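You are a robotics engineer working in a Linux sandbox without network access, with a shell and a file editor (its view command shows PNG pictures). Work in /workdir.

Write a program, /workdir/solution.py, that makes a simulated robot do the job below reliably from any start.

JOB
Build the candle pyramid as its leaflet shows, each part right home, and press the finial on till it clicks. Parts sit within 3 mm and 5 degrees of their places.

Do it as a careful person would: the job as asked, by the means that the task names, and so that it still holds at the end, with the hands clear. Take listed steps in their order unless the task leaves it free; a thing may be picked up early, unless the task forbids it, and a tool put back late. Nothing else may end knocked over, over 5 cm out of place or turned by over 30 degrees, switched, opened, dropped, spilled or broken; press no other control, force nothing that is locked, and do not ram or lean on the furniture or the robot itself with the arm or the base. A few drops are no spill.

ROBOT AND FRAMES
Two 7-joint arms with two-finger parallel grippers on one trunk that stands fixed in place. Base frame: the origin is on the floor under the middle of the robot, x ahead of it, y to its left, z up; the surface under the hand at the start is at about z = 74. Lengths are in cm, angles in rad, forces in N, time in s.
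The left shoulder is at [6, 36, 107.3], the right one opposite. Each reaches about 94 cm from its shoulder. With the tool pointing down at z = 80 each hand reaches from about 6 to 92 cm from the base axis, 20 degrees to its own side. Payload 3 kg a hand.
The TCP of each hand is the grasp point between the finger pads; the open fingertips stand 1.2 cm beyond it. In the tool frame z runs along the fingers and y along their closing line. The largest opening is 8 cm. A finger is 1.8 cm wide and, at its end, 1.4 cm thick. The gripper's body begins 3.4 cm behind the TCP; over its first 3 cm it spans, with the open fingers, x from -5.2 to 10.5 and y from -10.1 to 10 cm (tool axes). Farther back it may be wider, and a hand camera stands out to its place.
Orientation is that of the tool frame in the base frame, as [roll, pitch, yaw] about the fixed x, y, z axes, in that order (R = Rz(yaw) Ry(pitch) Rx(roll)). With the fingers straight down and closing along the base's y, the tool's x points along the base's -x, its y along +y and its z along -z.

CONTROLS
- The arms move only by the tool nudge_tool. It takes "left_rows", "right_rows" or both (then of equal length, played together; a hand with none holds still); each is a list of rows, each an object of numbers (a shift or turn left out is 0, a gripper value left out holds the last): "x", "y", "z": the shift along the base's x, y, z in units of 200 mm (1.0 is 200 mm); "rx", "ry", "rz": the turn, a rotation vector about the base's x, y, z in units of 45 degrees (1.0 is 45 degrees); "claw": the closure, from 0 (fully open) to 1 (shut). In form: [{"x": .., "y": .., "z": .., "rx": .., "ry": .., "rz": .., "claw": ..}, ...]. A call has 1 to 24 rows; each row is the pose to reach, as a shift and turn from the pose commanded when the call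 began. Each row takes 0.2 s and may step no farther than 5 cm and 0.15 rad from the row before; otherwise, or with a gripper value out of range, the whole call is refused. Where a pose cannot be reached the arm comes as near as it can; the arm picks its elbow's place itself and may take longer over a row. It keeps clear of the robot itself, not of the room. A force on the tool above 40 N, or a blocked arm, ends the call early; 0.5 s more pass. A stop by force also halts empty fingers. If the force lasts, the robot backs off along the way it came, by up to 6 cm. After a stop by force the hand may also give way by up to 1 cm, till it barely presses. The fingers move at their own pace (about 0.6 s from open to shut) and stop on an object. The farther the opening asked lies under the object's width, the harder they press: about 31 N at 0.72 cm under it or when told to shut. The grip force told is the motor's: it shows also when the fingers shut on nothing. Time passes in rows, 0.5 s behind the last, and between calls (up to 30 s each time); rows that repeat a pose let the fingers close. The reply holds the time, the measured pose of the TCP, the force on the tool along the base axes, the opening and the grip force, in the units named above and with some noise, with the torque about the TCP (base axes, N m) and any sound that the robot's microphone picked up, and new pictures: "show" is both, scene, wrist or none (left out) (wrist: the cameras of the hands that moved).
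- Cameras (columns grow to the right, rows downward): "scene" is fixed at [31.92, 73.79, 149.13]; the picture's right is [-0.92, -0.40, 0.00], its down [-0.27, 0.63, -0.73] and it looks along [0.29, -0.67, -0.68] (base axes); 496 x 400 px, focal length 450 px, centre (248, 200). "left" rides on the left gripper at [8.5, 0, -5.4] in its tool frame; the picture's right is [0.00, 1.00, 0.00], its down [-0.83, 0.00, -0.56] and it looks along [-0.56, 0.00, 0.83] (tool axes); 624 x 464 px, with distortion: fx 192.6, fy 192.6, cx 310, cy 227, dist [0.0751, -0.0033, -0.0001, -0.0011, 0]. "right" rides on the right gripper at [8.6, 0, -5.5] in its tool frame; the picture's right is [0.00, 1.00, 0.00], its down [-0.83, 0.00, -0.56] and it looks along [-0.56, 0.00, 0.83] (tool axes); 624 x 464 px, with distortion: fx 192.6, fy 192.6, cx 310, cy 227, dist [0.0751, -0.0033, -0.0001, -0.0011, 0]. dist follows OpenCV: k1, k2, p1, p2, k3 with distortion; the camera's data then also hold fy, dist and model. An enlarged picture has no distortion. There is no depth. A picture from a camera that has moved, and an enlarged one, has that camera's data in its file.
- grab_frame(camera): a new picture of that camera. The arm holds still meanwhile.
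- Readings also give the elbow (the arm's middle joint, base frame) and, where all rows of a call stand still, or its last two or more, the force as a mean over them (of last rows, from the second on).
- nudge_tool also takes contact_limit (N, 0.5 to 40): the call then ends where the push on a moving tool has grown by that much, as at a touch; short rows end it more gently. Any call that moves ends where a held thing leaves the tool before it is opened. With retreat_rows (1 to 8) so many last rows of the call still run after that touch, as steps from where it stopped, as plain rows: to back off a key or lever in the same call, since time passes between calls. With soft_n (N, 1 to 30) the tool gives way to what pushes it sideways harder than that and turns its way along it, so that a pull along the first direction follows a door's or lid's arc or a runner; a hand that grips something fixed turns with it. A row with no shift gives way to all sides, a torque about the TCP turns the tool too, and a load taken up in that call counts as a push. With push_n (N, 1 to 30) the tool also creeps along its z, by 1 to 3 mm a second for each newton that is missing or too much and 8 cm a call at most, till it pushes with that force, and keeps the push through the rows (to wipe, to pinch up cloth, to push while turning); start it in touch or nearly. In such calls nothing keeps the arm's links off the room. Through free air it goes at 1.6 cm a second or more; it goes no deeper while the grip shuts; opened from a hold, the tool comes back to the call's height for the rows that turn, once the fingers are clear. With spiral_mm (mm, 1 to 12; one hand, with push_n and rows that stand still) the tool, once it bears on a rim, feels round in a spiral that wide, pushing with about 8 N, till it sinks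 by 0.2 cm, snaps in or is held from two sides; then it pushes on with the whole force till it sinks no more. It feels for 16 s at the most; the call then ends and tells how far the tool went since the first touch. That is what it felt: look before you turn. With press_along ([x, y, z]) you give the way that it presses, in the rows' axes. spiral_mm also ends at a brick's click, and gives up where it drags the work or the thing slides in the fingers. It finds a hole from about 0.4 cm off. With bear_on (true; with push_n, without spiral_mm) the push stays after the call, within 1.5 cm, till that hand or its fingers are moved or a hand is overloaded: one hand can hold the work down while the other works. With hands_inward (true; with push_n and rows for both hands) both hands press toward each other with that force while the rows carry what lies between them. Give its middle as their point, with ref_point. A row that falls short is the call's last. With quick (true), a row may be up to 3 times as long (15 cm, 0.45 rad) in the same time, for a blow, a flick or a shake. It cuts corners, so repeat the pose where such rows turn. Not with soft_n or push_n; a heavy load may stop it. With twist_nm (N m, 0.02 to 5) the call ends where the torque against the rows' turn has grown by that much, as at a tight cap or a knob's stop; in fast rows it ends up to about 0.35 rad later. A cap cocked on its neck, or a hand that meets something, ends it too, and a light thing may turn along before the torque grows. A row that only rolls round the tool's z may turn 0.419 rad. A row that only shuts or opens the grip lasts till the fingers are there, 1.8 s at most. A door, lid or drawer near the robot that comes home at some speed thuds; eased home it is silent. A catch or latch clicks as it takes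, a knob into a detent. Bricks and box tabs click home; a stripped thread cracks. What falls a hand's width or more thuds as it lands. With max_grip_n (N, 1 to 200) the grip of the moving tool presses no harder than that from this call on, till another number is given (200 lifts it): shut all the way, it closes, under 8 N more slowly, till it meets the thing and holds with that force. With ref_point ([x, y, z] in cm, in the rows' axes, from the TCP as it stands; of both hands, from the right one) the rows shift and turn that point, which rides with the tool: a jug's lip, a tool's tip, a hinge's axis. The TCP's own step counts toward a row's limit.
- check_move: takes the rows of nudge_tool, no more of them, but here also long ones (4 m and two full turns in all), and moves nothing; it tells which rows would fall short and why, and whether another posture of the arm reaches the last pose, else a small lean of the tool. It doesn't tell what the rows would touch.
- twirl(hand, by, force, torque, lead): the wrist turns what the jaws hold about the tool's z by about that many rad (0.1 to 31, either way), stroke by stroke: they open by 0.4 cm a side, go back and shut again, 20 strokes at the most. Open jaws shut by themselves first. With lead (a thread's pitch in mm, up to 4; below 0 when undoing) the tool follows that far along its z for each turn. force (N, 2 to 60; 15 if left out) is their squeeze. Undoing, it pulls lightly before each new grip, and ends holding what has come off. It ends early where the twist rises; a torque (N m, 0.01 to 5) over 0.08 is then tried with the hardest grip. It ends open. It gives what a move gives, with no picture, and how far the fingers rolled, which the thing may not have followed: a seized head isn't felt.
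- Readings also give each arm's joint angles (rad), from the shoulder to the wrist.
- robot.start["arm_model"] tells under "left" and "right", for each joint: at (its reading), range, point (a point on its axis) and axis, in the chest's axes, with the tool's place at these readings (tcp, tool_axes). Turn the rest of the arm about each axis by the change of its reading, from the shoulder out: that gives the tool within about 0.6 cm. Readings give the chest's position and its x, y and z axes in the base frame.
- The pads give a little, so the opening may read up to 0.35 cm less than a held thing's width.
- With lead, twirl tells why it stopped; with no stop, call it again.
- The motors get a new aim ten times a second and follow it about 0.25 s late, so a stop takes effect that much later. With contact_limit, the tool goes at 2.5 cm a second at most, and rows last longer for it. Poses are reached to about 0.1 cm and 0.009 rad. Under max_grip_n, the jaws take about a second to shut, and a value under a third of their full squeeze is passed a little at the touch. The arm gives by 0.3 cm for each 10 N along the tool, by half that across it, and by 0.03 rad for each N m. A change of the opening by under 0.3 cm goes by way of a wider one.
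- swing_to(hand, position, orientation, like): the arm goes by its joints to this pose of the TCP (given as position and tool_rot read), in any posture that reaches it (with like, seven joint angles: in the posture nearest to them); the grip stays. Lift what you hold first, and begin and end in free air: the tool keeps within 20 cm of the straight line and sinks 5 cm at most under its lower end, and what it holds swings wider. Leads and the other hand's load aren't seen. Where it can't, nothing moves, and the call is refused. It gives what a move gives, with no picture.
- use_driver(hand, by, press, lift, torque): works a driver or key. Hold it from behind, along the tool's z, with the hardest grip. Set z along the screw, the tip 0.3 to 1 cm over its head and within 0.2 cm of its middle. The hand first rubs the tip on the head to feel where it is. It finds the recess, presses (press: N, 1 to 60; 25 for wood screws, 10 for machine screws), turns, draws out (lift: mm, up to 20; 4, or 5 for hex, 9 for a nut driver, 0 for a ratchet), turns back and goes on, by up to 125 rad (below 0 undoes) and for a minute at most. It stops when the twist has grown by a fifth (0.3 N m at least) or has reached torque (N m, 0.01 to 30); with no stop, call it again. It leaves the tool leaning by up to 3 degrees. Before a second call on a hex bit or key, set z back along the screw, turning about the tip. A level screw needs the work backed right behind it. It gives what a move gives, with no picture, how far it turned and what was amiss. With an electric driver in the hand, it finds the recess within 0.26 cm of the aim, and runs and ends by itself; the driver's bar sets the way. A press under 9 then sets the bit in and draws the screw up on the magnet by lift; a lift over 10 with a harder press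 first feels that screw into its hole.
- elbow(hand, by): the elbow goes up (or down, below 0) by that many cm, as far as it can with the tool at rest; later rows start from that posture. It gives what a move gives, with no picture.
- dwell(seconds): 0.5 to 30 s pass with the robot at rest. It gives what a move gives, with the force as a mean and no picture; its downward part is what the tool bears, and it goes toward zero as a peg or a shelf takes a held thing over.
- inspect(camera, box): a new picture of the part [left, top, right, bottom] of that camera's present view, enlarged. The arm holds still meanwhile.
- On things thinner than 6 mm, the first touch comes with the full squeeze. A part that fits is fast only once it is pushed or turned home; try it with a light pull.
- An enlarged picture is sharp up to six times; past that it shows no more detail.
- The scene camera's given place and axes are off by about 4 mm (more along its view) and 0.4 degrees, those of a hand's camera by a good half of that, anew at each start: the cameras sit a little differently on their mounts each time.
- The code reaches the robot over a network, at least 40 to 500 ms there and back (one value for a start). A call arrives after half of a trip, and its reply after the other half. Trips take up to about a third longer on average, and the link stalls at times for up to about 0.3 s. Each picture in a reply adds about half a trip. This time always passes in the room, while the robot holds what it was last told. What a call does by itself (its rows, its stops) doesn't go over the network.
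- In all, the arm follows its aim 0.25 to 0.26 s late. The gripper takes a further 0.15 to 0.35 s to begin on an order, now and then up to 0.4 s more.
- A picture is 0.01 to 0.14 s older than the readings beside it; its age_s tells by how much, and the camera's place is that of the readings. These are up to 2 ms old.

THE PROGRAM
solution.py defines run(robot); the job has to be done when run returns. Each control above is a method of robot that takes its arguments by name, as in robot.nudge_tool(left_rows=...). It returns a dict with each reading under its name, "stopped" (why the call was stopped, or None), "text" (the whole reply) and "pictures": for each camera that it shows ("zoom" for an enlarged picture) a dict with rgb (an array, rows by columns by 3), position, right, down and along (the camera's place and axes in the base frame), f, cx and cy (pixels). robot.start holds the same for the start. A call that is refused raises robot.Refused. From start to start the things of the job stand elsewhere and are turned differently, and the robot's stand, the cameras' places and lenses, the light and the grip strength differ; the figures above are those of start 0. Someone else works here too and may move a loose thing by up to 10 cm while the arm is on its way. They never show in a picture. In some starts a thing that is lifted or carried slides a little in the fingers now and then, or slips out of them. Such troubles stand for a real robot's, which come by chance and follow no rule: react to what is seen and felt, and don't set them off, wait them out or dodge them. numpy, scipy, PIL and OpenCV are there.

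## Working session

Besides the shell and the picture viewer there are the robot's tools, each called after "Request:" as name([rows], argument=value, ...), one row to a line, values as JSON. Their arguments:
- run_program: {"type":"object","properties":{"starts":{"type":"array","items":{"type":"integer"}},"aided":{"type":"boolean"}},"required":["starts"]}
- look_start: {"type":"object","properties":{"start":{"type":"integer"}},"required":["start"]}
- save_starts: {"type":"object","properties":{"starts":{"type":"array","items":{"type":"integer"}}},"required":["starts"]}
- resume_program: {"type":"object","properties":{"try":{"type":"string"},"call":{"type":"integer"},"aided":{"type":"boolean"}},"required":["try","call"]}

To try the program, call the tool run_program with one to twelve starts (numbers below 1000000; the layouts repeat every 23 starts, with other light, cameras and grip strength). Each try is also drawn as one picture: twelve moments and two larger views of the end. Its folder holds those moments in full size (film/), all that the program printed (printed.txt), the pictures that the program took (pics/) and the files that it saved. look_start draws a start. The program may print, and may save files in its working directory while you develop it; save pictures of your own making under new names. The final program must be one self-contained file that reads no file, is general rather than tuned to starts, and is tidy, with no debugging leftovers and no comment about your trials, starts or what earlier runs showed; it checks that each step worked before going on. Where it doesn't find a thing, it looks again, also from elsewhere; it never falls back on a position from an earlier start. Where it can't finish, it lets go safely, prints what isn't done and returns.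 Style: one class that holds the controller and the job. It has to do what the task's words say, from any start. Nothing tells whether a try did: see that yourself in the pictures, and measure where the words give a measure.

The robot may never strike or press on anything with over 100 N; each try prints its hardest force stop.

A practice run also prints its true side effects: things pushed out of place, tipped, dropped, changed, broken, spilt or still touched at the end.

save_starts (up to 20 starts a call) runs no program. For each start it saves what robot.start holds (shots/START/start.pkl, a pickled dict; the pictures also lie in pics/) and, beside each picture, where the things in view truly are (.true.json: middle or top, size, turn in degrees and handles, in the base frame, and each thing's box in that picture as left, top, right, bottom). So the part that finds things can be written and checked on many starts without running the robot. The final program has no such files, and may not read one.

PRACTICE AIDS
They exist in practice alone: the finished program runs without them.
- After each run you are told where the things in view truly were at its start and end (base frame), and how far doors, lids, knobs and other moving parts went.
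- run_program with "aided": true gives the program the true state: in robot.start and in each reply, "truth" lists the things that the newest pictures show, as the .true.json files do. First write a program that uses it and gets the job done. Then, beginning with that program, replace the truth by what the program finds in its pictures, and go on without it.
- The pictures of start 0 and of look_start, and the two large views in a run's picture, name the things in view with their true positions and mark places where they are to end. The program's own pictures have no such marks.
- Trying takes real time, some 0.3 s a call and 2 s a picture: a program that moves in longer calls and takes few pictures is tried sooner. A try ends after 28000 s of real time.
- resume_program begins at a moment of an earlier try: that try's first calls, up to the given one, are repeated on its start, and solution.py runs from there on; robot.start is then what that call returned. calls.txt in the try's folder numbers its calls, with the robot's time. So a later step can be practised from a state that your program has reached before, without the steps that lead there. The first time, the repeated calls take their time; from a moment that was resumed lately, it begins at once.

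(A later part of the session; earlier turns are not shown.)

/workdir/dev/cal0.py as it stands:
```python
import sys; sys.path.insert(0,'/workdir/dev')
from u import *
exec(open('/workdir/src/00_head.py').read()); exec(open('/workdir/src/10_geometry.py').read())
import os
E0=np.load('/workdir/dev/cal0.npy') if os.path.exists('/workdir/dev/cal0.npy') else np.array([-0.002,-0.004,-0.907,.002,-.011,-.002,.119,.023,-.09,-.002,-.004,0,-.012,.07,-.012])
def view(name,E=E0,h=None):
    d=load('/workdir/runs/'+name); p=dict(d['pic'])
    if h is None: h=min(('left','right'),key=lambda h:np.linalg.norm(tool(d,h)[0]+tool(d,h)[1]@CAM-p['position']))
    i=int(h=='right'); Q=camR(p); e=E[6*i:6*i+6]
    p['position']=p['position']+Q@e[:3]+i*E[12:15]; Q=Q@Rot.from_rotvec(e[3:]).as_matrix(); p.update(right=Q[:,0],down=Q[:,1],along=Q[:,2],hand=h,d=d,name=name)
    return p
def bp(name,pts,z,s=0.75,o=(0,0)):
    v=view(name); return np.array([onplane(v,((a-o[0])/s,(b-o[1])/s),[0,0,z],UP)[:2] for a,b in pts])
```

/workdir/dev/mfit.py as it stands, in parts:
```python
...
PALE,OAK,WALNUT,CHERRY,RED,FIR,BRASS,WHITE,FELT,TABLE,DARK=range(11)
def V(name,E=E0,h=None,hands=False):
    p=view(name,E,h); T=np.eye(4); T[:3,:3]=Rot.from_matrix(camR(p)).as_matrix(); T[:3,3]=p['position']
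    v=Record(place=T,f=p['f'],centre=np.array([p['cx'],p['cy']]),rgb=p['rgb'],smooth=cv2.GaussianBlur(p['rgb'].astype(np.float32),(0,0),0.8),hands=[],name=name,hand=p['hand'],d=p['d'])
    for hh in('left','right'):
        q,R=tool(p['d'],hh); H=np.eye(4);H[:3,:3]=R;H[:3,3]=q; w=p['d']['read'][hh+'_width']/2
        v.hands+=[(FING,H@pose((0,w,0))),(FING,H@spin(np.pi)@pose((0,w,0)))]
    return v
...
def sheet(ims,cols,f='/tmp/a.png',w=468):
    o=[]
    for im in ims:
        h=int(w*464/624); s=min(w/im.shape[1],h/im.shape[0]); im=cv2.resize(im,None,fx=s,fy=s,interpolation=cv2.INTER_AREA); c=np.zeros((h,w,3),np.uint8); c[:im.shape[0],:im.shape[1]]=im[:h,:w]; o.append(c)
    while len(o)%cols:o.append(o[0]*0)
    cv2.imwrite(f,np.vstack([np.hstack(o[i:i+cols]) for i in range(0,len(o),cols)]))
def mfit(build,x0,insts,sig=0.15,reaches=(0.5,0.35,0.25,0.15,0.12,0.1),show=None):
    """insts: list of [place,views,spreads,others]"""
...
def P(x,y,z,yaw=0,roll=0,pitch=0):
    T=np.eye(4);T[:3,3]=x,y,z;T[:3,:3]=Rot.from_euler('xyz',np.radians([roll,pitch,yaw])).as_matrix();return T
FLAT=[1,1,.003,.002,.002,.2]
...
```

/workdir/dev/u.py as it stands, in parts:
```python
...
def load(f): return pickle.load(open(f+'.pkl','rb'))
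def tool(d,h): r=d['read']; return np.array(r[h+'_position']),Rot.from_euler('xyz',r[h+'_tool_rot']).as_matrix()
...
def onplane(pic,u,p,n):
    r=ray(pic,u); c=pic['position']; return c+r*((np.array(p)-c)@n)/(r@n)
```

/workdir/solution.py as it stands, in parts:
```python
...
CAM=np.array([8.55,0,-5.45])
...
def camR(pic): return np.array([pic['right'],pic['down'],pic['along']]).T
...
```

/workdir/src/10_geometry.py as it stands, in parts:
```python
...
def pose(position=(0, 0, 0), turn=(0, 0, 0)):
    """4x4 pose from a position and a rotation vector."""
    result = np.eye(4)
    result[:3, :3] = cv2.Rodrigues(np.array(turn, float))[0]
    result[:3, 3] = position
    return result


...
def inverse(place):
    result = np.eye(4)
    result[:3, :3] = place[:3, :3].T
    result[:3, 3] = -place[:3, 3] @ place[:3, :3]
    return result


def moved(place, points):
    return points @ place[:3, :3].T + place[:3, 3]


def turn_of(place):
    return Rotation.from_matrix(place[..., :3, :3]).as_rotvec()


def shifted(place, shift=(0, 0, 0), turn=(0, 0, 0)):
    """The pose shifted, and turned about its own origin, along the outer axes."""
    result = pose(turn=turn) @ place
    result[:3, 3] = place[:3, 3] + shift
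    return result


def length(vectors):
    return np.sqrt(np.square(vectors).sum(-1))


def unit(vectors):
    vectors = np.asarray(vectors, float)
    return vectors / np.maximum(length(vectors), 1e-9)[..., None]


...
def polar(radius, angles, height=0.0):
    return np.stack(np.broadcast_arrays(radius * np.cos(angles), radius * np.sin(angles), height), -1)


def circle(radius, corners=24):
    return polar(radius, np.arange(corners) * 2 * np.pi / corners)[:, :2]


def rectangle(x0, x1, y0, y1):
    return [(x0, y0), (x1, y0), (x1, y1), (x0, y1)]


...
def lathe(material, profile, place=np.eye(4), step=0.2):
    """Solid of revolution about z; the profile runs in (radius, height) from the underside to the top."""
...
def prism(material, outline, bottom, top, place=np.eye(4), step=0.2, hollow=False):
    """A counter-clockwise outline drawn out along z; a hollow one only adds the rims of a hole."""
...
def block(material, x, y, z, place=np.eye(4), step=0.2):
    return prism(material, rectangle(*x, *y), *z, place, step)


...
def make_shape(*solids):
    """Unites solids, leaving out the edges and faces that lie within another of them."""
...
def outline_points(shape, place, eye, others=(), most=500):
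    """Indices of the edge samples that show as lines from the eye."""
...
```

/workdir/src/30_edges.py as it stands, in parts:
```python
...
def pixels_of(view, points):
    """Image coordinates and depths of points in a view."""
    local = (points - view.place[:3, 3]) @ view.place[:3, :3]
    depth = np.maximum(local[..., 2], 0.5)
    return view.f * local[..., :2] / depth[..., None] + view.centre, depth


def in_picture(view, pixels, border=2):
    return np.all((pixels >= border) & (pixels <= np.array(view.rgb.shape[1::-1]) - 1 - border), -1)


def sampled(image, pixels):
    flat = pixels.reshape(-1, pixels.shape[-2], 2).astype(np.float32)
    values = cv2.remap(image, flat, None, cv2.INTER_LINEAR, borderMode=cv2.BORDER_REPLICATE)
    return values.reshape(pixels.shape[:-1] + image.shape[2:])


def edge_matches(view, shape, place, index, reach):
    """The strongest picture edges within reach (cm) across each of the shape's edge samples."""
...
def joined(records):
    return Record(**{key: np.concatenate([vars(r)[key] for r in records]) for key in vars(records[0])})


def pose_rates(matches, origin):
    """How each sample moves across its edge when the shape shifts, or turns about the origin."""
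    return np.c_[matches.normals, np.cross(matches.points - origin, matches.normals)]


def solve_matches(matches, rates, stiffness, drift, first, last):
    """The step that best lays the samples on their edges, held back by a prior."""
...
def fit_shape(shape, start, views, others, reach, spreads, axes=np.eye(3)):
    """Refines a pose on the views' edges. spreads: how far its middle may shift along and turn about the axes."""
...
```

View /tmp/a.png

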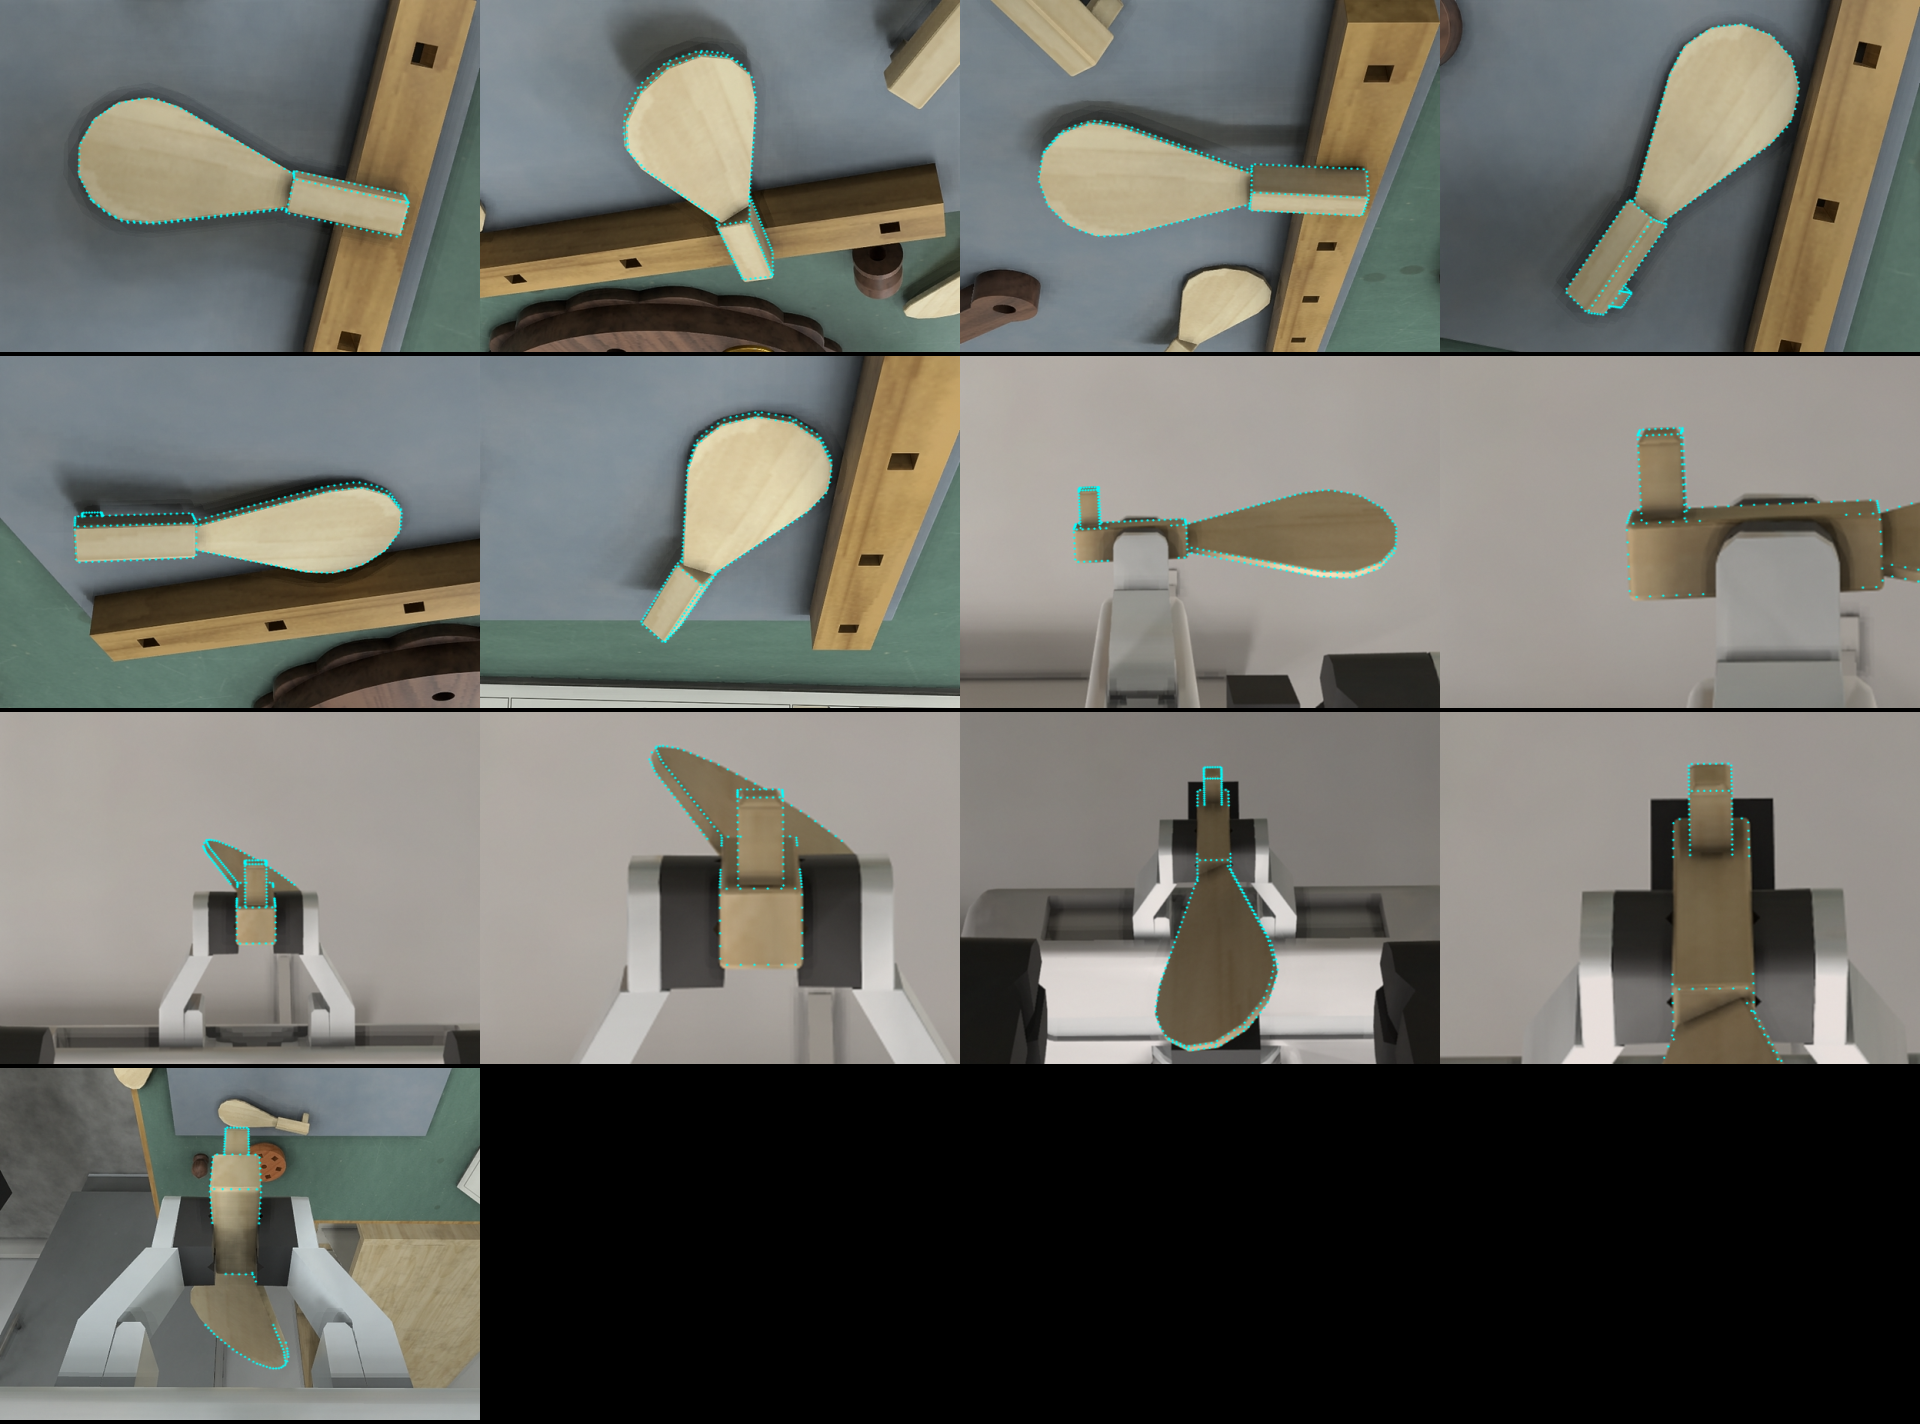

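```bash
cd /workdir
cat > /tmp/m.py <<'E'
exec(open('/workdir/dev/mfit.py').read())
np.set_printoptions(suppress=True,precision=3,linewidth=160)
def rt(a):
    return [block(FELT,(a[0],a[1]),(a[2],a[3]),(0,a[4]),step=.5),block(OAK,(a[5],a[6]),(-a[7],a[7]),(a[4]-.05,a[8]),step=.5)]+[prism(OAK,np.array(rectangle(-.36,.36,-.36,.36))+[a[9]*(k-2.5),0],a[8]-1,a[8],hollow=True) for k in range(6)]
s=400/624
print(bp(r+'rtray0',[(883-800,561-297),(1083-800,561-297),(855-800,300-297)],74.9,s),bp(r+'rtray0',[(1052-800,565-297),(1073-800,565-297),(1063-800,551-297)],76.72,s))
print(bp(r+'ltray0',[(113,843-594),(296,840-594),(103,596-594),(347,596-594)],74.9,s),bp(r+'ltray0',[(131,710-594),(158,709-594),(156,787-594),(293,815-594),(292,833-594),(120,823-594)],76.6,s))
print(bp(r+'ltray1',[(432-400,729-594),(778-400,719-594)],74.9,s))
vs=[V(r+n) for n in('rtray0','rtray1','vloose1','vloose2','vrack1','vrack2','leaf0','leaf1')]
x,sh,ims=mfit(rt,[-15.3,15.3,-23.3,2,.9,-15,15,1.1,2.72,5.2],[[P(63.93,-7.4,74,-.3),vs,FLAT,[]]],sig=[.6]*4+[.1]+[.5]*2+[.2,.1,.05],reaches=(1.2,.8,.5,.35,.25,.15,.12))
sheet(ims,4,'/tmp/a.png',480)
E
python /tmp/m.py
```

```text
[[ 79.688 -29.94 ]
 [ 79.578  -4.169]
 [ 48.858 -29.538]] [[78.812 -8.485]
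 [78.801 -5.916]
 [76.815 -7.261]]
[[81.461 25.541]
 [80.757 50.661]
 [50.213 27.701]
 [50.278 52.462]] [[61.794 29.967]
 [61.674 32.964]
 [71.555 32.23 ]
 [75.513 49.277]
 [78.278 49.442]
 [76.872 27.334]]
[[48.324 27.825]
 [81.017 50.826]]
x [-15.936, 15.955, -22.444, 2.477, 0.889, -14.941, 15.032, 1.191, 2.726, 5.183]
 weak []
 pose [63.889 -7.398 74.   ] [0.1 0.  0.1] [0.81 0.76 0.75 0.9  0.79 0.71 0.87 0.75]
```

View /tmp/a.png

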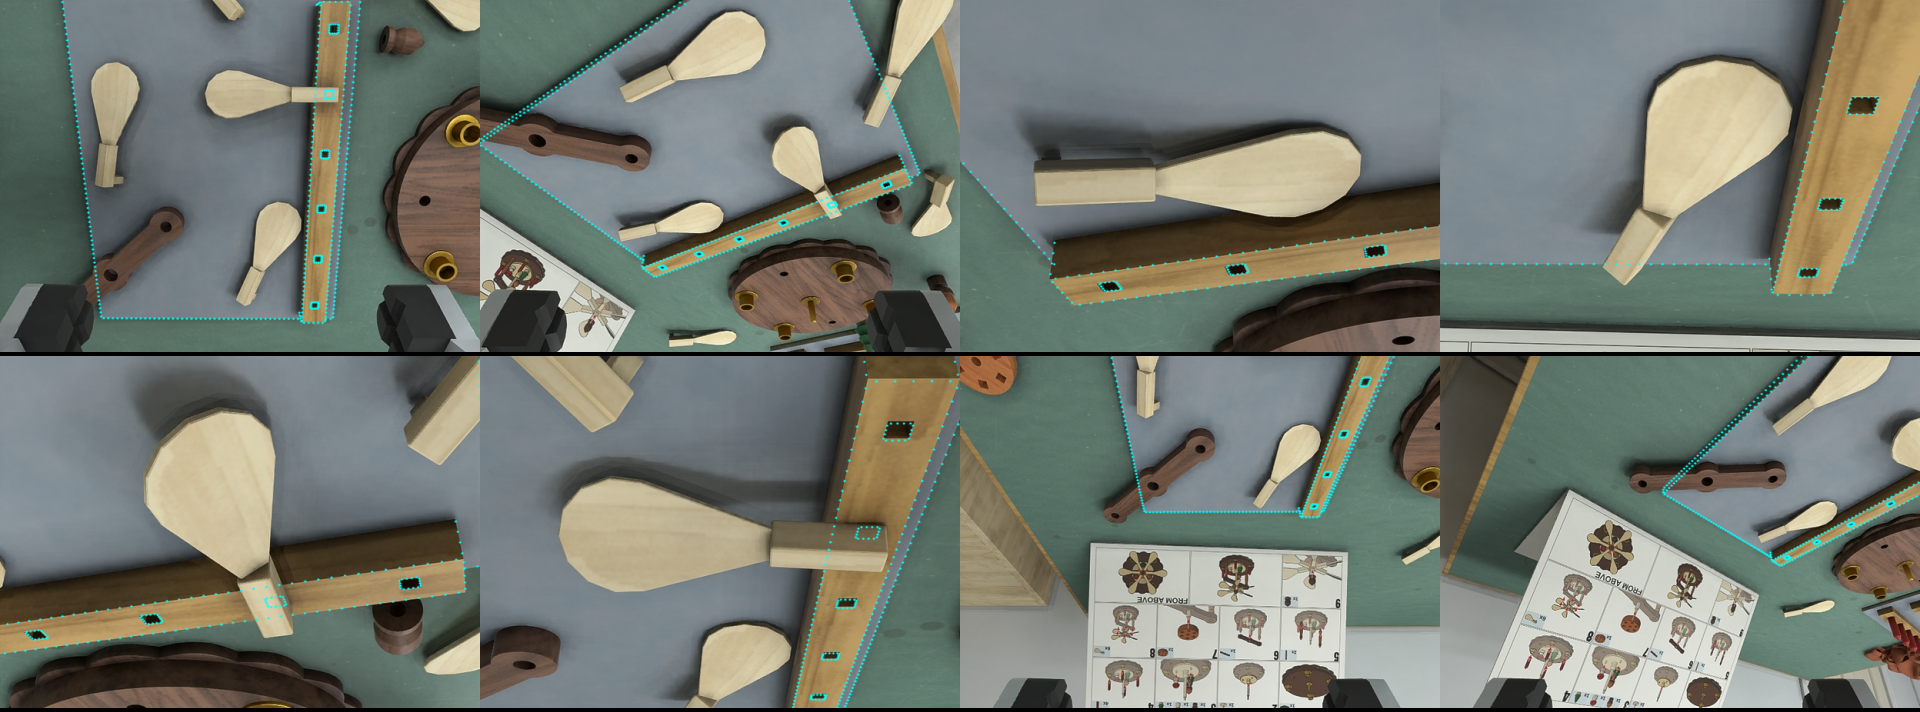

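```bash
cd /workdir && cat > /tmp/m.py <<'E'
exec(open('/workdir/dev/mfit.py').read())
np.set_printoptions(suppress=True,precision=3,linewidth=160)
def lt(a):
    return [block(FELT,(-a[0],a[0]),(-a[1],a[1]),(0,.9),step=.5),block(OAK,(a[2],a[3]),(a[4],a[5]),(.85,a[6]),step=.5),block(OAK,(a[7],a[8]),(a[9],a[10]),(.85,a[11]),step=.5)]
vs=[V(r+n) for n in('ltray0','ltray1','ttlo0','ttlo1','tthi0','tthi1')]
x,sh,ims=mfit(lt,[16,12.5,10.6,13.2,-11,11,2.4,-3,7,-9.5,-6.5,2.4],[[P(64.9,39.2,74,-3.3),vs,FLAT,[]]],sig=.4,reaches=(1.2,.8,.5,.35,.25,.15,.12))
T=fit_shape(sh,P(64.9,39.2,74,-3.3),vs,[],.6,FLAT).place
print(moved(inverse(T),np.array([[63.721,31.247,75.059],[69.72,30.889,75.065],[76.231,30.463,75.03],[76.555,35.972,75.08],[76.877,41.479,75.06],[77.189,46.963,75.07]])))
sheet(ims+[V(r+'leaf0').rgb[:,:,::-1],V(r+'leaf1').rgb[:,:,::-1]],4,'/tmp/a.png',480)
# leaflet corners by triangulation
s=480/624
def tri(obs):
    A=np.zeros((3,3));b=np.zeros(3)
    for n,u in obs:
        v=view(n); d=unit(ray(v,u)); M=np.eye(3)-np.outer(d,d); A+=M;b+=M@v['position']
    return np.linalg.solve(A,b)
print(tri([(r+'leaf0',((1090-960)/s,(544-356)/s)),(r+'leaf1',((1567-1440)/s,(489-356)/s))]),tri([(r+'leaf0',((1347-960)/s,(552-356)/s)),(r+'leaf1',((1758-1440)/s,(595-356)/s))]),onplane(view(r+'leaf1'),((1514-1440)/s,(552-356)/s),[0,0,74],UP))
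v=view('010_start0/leaf'); a=onplane(v,(129,120),[0,0,74],UP);b=onplane(v,(603,143),[0,0,74],UP);print(a,b,length(a-b))
for s_ in(1,3,5,7,9,10):
    pass
E
python /tmp/m.py
```

```text
x [15.949, 12.463, 10.438, 13.453, -10.918, 10.973, 2.369, -2.904, 7.008, -9.502, -6.49, 2.397]
 weak [(2, 0.04), (3, 0.05), (4, 0.06), (5, 0.05), (7, 0.08), (8, 0.11), (9, 0.05)]
 pose [64.625 39.207 73.999] [-0.1  0.  -3.3] [0.72 0.64 0.64 0.69 0.51 0.  ]
[[-0.442 -8.001  1.05 ]
 [ 5.567 -8.011  1.059]
 [12.092 -8.059  1.027]
 [12.097 -2.541  1.083]
 [12.1    2.976  1.07 ]
 [12.094  8.468  1.087]]
[ 87.535 -39.65   74.509] [90.11   2.371 74.481] [107.083 -40.562  74.   ]
[ 87.869 -39.666  74.   ] [90.552  2.907 74.   ] 42.65759631020114
```

View /tmp/a.png

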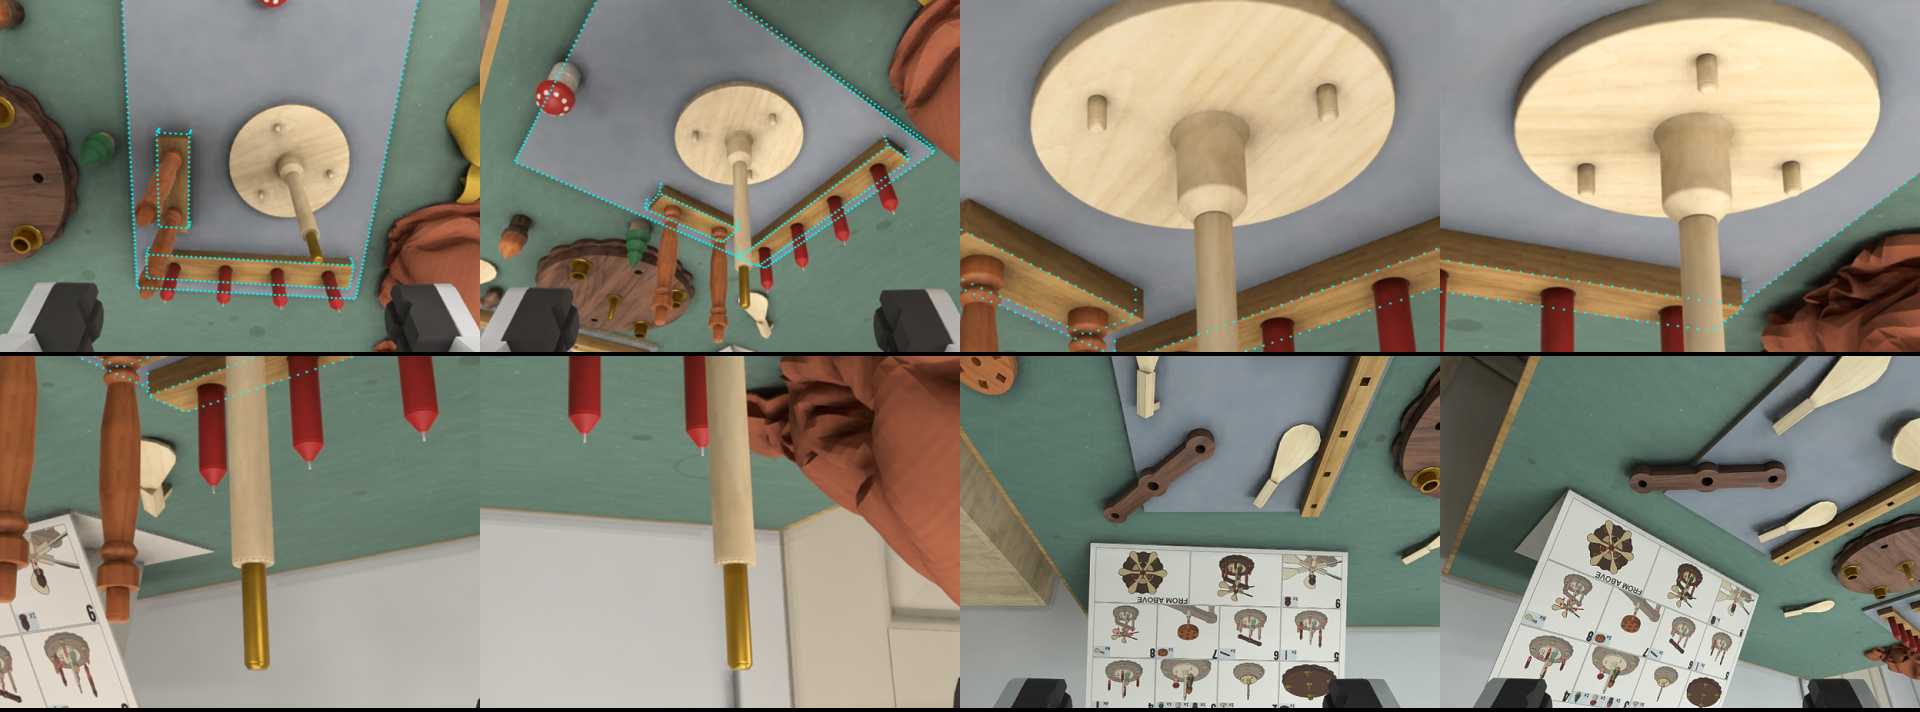

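```bash
cd /workdir
cat > /tmp/m.py <<'E'
exec(open('/workdir/dev/mfit.py').read())
np.set_printoptions(suppress=True,precision=3,linewidth=160)
import glob
from scipy.optimize import least_squares
D={'left':[],'right':[]}
for f in sorted(glob.glob('runs/009_start0/*.pkl')+glob.glob('runs/011_start0/*.pkl')+glob.glob('runs/012_start0/*.pkl')):
    d=pickle.load(open(f,'rb'))
    if 'pic' not in d: continue
    p=d['pic']
    h=min(('left','right'),key=lambda h:np.linalg.norm(tool(d,h)[0]+tool(d,h)[1]@CAM-p['position']))
    q,R=tool(d,h); D[h].append((q,R,np.array(p['position']),Rot.from_matrix(camR(p)).as_matrix(),f[5:-4],np.array(d['read'][h+'_joint angles'])))
for h,L in D.items():
    Q0=L[0][1].T@L[0][3]
    def res(x,full=True):
        o=[]
        for q,R,c,Q,_,_ in L:
            R2=Rot.from_rotvec(x[9:12]).as_matrix()@R
            o.append(np.r_[q+R2@x[:3]+x[3:6]-c,10*Rot.from_matrix(R2@Q0@Rot.from_rotvec(x[6:9]).as_matrix()@Q.T).as_rotvec()])
        return np.array(o)
    s=least_squares(lambda x:res(x).ravel(),np.r_[CAM,np.zeros(9)],loss='soft_l1',f_scale=.02); e=res(s.x)
    print(h,len(L),s.x.round(4),'\n med abs',np.median(abs(e),0),'90%',np.percentile(abs(e),90,0))
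    print((Q0@Rot.from_rotvec(s.x[6:9]).as_matrix()).round(4))
st=pickle.load(open('shots/0/start.pkl','rb')); m=st['arm_model']['left']; print({k:np.round(v,3).tolist() for k,v in m.items()})
print({k:np.round(v,3).tolist() for k,v in st['arm_model']['right'].items()})
print(st['left_position'],st['left_tool_rot'],type(st['left_position']),st['pictures']['left'].keys())
E
python /tmp/m.py; cat runs/012_start0/calls.txt | head -5; ls -la --time-style=full-iso runs/012_start0/{solution.py,printed.txt,fin_own.png,loose0_after.png}
```

```text
left 48 [ 8.505  0.011 -5.388 -0.032  0.092  0.001 -0.002 -0.001  0.     0.001  0.001  0.001] 
 med abs [0.008 0.013 0.011 0.005 0.005 0.006] 90% [0.029 0.04  0.027 0.01  0.009 0.017]
[[ 0.    -0.827 -0.562]
 [ 1.     0.     0.   ]
 [-0.    -0.562  0.827]]
right 57 [ 8.566  0.004 -5.458 -0.025  0.008  0.018 -0.002 -0.001  0.001  0.     0.002  0.001] 
 med abs [0.018 0.012 0.016 0.007 0.004 0.004] 90% [0.033 0.029 0.035 0.012 0.011 0.013]
[[-0.    -0.827 -0.562]
 [ 1.    -0.     0.   ]
 [-0.    -0.562  0.827]]
1 1.4 s nudge_tool
2 4.6 s nudge_tool
3 6.5 s nudge_tool
4 7.7 s nudge_tool
5 8.9 s nudge_tool
-rw-r--r-- 1 agent agent 343106 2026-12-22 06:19:08.127240407 +0000 runs/012_start0/fin_own.png
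-rw-r--r-- 1 agent agent 319860 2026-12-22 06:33:42.455201142 +0000 runs/012_start0/loose0_after.png
-rw-r--r-- 1 agent agent   8420 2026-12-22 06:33:31.534149682 +0000 runs/012_start0/printed.txt
-rw-r--r-- 1 agent agent   9196 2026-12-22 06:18:49.633054455 +0000 runs/012_start0/solution.py
Traceback (most recent call last):
  File "/tmp/m.py", line 23, in <module>
    st=pickle.load(open('shots/0/start.pkl','rb')); m=st['arm_model']['left']; print({k:np.round(v,3).tolist() for k,v in m.items()})
                                                                                        ~~~~~~~~^^^^^
    return _wrapfunc(a, 'round', decimals=decimals, out=out)
    return _wrapit(obj, method, *args, **kwds)
    result = getattr(arr, method)(*args, **kwds)
numpy._core._exceptions._UFuncOutputCastingError: Cannot cast ufunc 'multiply' output from dtype('float64') to dtype('bool') with casting rule 'same_kind'
```

```bash
cd /workdir && cat > /tmp/m.py <<'E'
exec(open('/workdir/dev/mfit.py').read())
np.set_printoptions(suppress=True,precision=3,linewidth=160)
st=pickle.load(open('shots/0/start.pkl','rb'))
for h in('left','right'): print({k:np.round(np.array(v,float),3).tolist() for k,v in st['arm_model'][h].items()})
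print(st['left_position'],st['left_tool_rot'],type(st['left_position']),st['pictures']['left'].keys())
def cup(p): return lathe(BRASS,[(0,0),(1.48,0),(1.48,.17),(.93,.17),(.93,1.45),(.98,1.45),(.98,1.6),(.725,1.6),(.725,.2),(0,.2)],pose(p))
base=make_shape(lathe(WALNUT,[(0,0),(10.3,0),(10.3,2.19),(0,2.19)],step=.4),*[cup((a*5.53,b*6.59,2.19)) for a in(-1,1) for b in(-1,1)],*[prism(WALNUT,circle(.52,16)+[a,0],1,2.19,hollow=True) for a in(-7.8,7.8)],lathe(BRASS,[(0,0),(1.2,0),(1.2,.19),(.39,.19),(.39,2.9),(.29,3),(0,3)],pose((0,0,2.19))))
names=[f'009_start0/cal_l{i}' for i in range(7)]+[f'009_start0/cal_r{i}' for i in range(6)]
for mode in('given','reading'):
    vs=[V(n,np.zeros(15)) for n in names]
    for v in vs:
        q,R=tool(v.d,v.hand); H=np.eye(4);H[:3,:3]=R;H[:3,3]=q; v.tool=H
    M={h:inverse(next(v for v in vs if v.hand==h).tool)@next(v for v in vs if v.hand==h).place for h in('left','right')}
    for v in vs: v.raw=v.place if mode=='given' else v.tool@M[v.hand]
    T=P(66,10,74,-90); E={h:np.eye(4) for h in M}; W=np.zeros(3)
    for reach in(1,.7,.5,.3,.2,.12,.1):
        Ms=[];Js=[]
        for v in vs:
            v.place=v.raw@E[v.hand]; k=v.hand=='right'; v.place[:3,3]+=k*W
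            m=edge_matches(v,base,T,outline_points(base,T,v.place[:3,3],v.hands,800),reach)
            J=np.zeros((len(m.cell),21)); J[:,:6]=pose_rates(m,T[:3,3]); J[:,6+6*k:12+6*k]=-pose_rates(m,v.place[:3,3])@np.kron(np.eye(2),v.place[:3,:3]); J[:,18:]=-m.normals*k
            Ms.append(m);Js.append(J)
        sp=np.r_[1,1,.3,.01,.01,.1,[.5]*3,[.02]*3,[.5]*3,[.02]*3,[.1]*3]
        s,H=solve_matches(joined(Ms),np.vstack(Js),np.diag(1/sp**2),np.zeros(21),reach/2,max(reach/6,.015))
        T=shifted(T,s[:3],s[3:6]); E['left']=E['left']@pose(s[6:9],s[9:12]); E['right']=E['right']@pose(s[12:15],s[15:18]); W+=s[18:]
    print(mode,T[:3,3],T[:3,2],W,[(E[h][:3,3],turn_of(E[h])) for h in E])
    print([ (M[h]@E[h])[:3,3] for h in E])
    o=[]
    for v in vs:
        f=fit_shape(base,T,[v],[],.15,[.3,.3,.001,.0001,.0001,.01]); o.append(np.r_[(f.place-T)[:2,3],f.quality])
    print(np.array(o).T, np.std(o,0))
E
python /tmp/m.py
```

```text
{'at': [0.239, -0.163, 0.091, 2.329, 0.018, 0.976, 0.319], 'range': [[-2.862, 2.862], [-1.728, 1.728], [-2.862, 2.862], [0.105, 3.037], [-2.862, 2.862], [-0.576, 3.124], [-3.648, 2.077]], 'point': [[6.0, 36.0, 0.0], [6.0, 36.0, 0.0], [1.02, 37.22, 31.18], [8.71, 34.56, 32.51], [43.24, 22.98, 17.81], [43.24, 22.98, 17.81], [51.58, 20.21, 7.1]], 'axis': [[0.0, 0.0, -1.0], [0.237, 0.972, 0.0], [0.158, -0.038, -0.987], [0.324, 0.946, 0.015], [-0.786, 0.26, 0.561], [0.314, 0.949, -0.0], [0.001, -0.0, 1.0]], 'slides': [0.0, 0.0, 0.0, 0.0, 0.0, 0.0, 0.0], 'tcp': [51.58, 20.21, -2.9], 'tool_axes': [[-1.0, 0.001, 0.001], [0.001, 1.0, 0.0], [-0.001, 0.0, -1.0]]}
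{'at': [0.069, -0.007, 0.023, 2.1, 0.0, 1.049, 0.091], 'range': [[-2.862, 2.862], [-1.728, 1.728], [-2.862, 2.862], [0.105, 3.037], [-2.862, 2.862], [-0.576, 3.124], [-3.648, 2.077]], 'point': [[6.0, -36.0, 0.0], [6.0, -36.0, 0.0], [5.77, -36.02, 31.6], [13.99, -35.26, 31.66], [51.23, -31.82, 19.67], [51.23, -31.82, 19.67], [59.99, -31.02, 8.97]], 'axis': [[0.0, 0.0, 1.0], [-0.069, 0.998, 0.0], [-0.007, -0.0, 1.0], [-0.092, 0.996, -0.0], [0.863, 0.08, -0.498], [-0.092, 0.996, 0.0], [-0.0, 0.0, -1.0]], 'slides': [0.0, 0.0, 0.0, 0.0, 0.0, 0.0, 0.0], 'tcp': [59.99, -31.02, -1.03], 'tool_axes': [[-1.0, -0.0, 0.0], [-0.0, 1.0, 0.0], [-0.0, 0.0, -1.0]]}
[51.58, 20.25, 104.42] [-3.141, 0.0, -3.141] <class 'list'> dict_keys(['position', 'right', 'down', 'along', 'f', 'cx', 'cy', 'fy', 'dist', 'model', 'age_s', 'rgb'])
given [65.918 10.12  73.985] [ 0.002 -0.001  1.   ] [-0.012  0.072 -0.024] [(array([-0.017,  0.007, -0.887]), array([ 0.002, -0.01 , -0.002])), (array([ 0.126,  0.036, -0.093]), array([-0.001, -0.004,  0.001]))]
[array([ 9.04 ,  0.062, -6.095]), array([ 8.633,  0.145, -5.583])]
[[ 0.002 -0.008 -0.017  0.017 -0.002  0.015 -0.005 -0.023  0.012  0.017 -0.004 -0.005 -0.001]
 [-0.003 -0.015  0.005  0.003 -0.012  0.013  0.012 -0.001  0.003  0.008 -0.01   0.005 -0.004]
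 [ 0.748  0.762  0.722  0.744  0.741  0.786  0.75   0.808  0.825  0.803  0.792  0.803  0.816]] [0.012 0.008 0.032]
reading [66.001 10.034 73.95 ] [-0.001  0.001  1.   ] [-0.001  0.018 -0.008] [(array([-0.118,  0.004, -0.852]), array([-0.001, -0.009, -0.003])), (array([ 0.061,  0.036, -0.019]), array([-0.003, -0.004, -0.002]))]
[array([ 9.023, -0.039, -6.064]), array([ 8.592,  0.08 , -5.522])]
[[ 0.01   0.006 -0.032  0.031  0.008 -0.014 -0.004  0.005 -0.004 -0.035  0.021  0.001  0.006]
 [ 0.002 -0.018 -0.007  0.002  0.006  0.012  0.001  0.009 -0.002 -0.062 -0.122  0.004  0.004]
 [ 0.73   0.768  0.733  0.737  0.74   0.787  0.764  0.806  0.802  0.725  0.696  0.807  0.81 ]] [0.018 0.036 0.036]
```

```bash
cd /workdir
cat > /tmp/m.py <<'E'
exec(open('/workdir/dev/mfit.py').read())
v=V('009_start0/cal_l0'); T=P(65.921,10.123,74,-90)
ims=[]
for n in('009_start0/cal_l0','009_start0/cal_r0','009_start0/cal_l2'):
    v=V(n)
    a=np.radians(np.arange(0,360,.25)); rr=np.arange(9.5,11.5,.02)
    pts=moved(T,polar(rr[:,None],a[None],.7)); ims.append(sampled(v.rgb,pixels_of(v,pts)[0])[:,:,::-1])
im=np.vstack(ims).copy()
for d in range(0,360,30): cv2.putText(im,str(d),(d*4,12),0,.4,(0,255,255))
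cv2.imwrite('/tmp/a.png',im)
E
python /tmp/m.py
```

```text
(no output)
```

View /tmp/a.png

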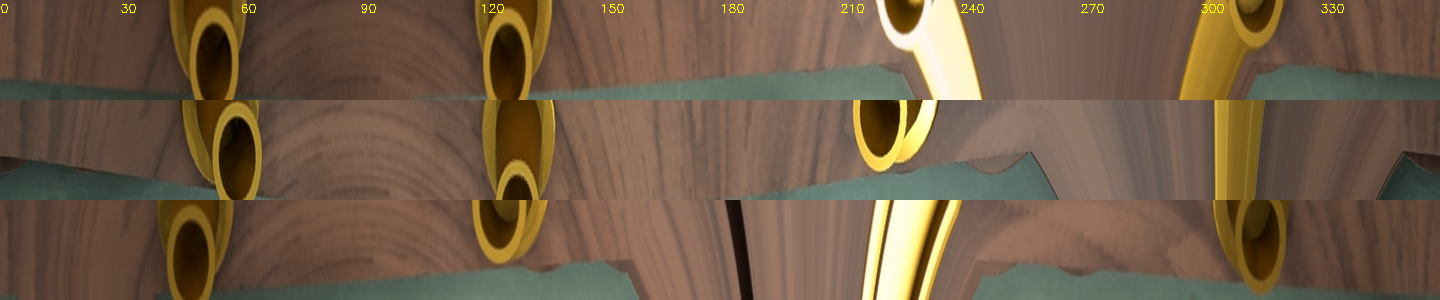

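```bash
cd /workdir && cat > /tmp/m.py <<'E'
exec(open('/workdir/dev/mfit.py').read())
T=P(65.921,10.123,74,-90)
ims=[]
for n,z in(('011_start0/pillar_own',0),('011_start0/pillar_own',.7),('011_start0/rtray1',0),('011_start0/rtray1',.7),('011_start0/vrack1',0),('011_start0/vrack1',.7),('011_start0/rtray0',0),('011_start0/rtray0',.7),('011_start0/ltray0',.7)):
    v=V(n)
    a=np.radians(np.arange(-180,180,.25)); rr=np.arange(9.5,11.7,.025)
    pts=moved(T,polar(rr[:,None],a[None],z)); u=pixels_of(v,pts)[0]; ims.append(sampled(v.rgb,u)[:,:,::-1]*in_picture(v,u)[...,None].astype(np.uint8))
im=np.vstack(ims).copy()
im=(255*(im/255)**.6).astype(np.uint8)
for d in range(0,360,10): cv2.putText(im,str(d-180),(d*4,12),0,.35,(0,255,255)); im[::4,d*4]=255
for k in range(9):
    for q in(20,40,60): im[k*88+q,::8]=(0,255,255)
cv2.imwrite('/tmp/a.png',im)
E
python /tmp/m.py
```

```text
(no output)
```

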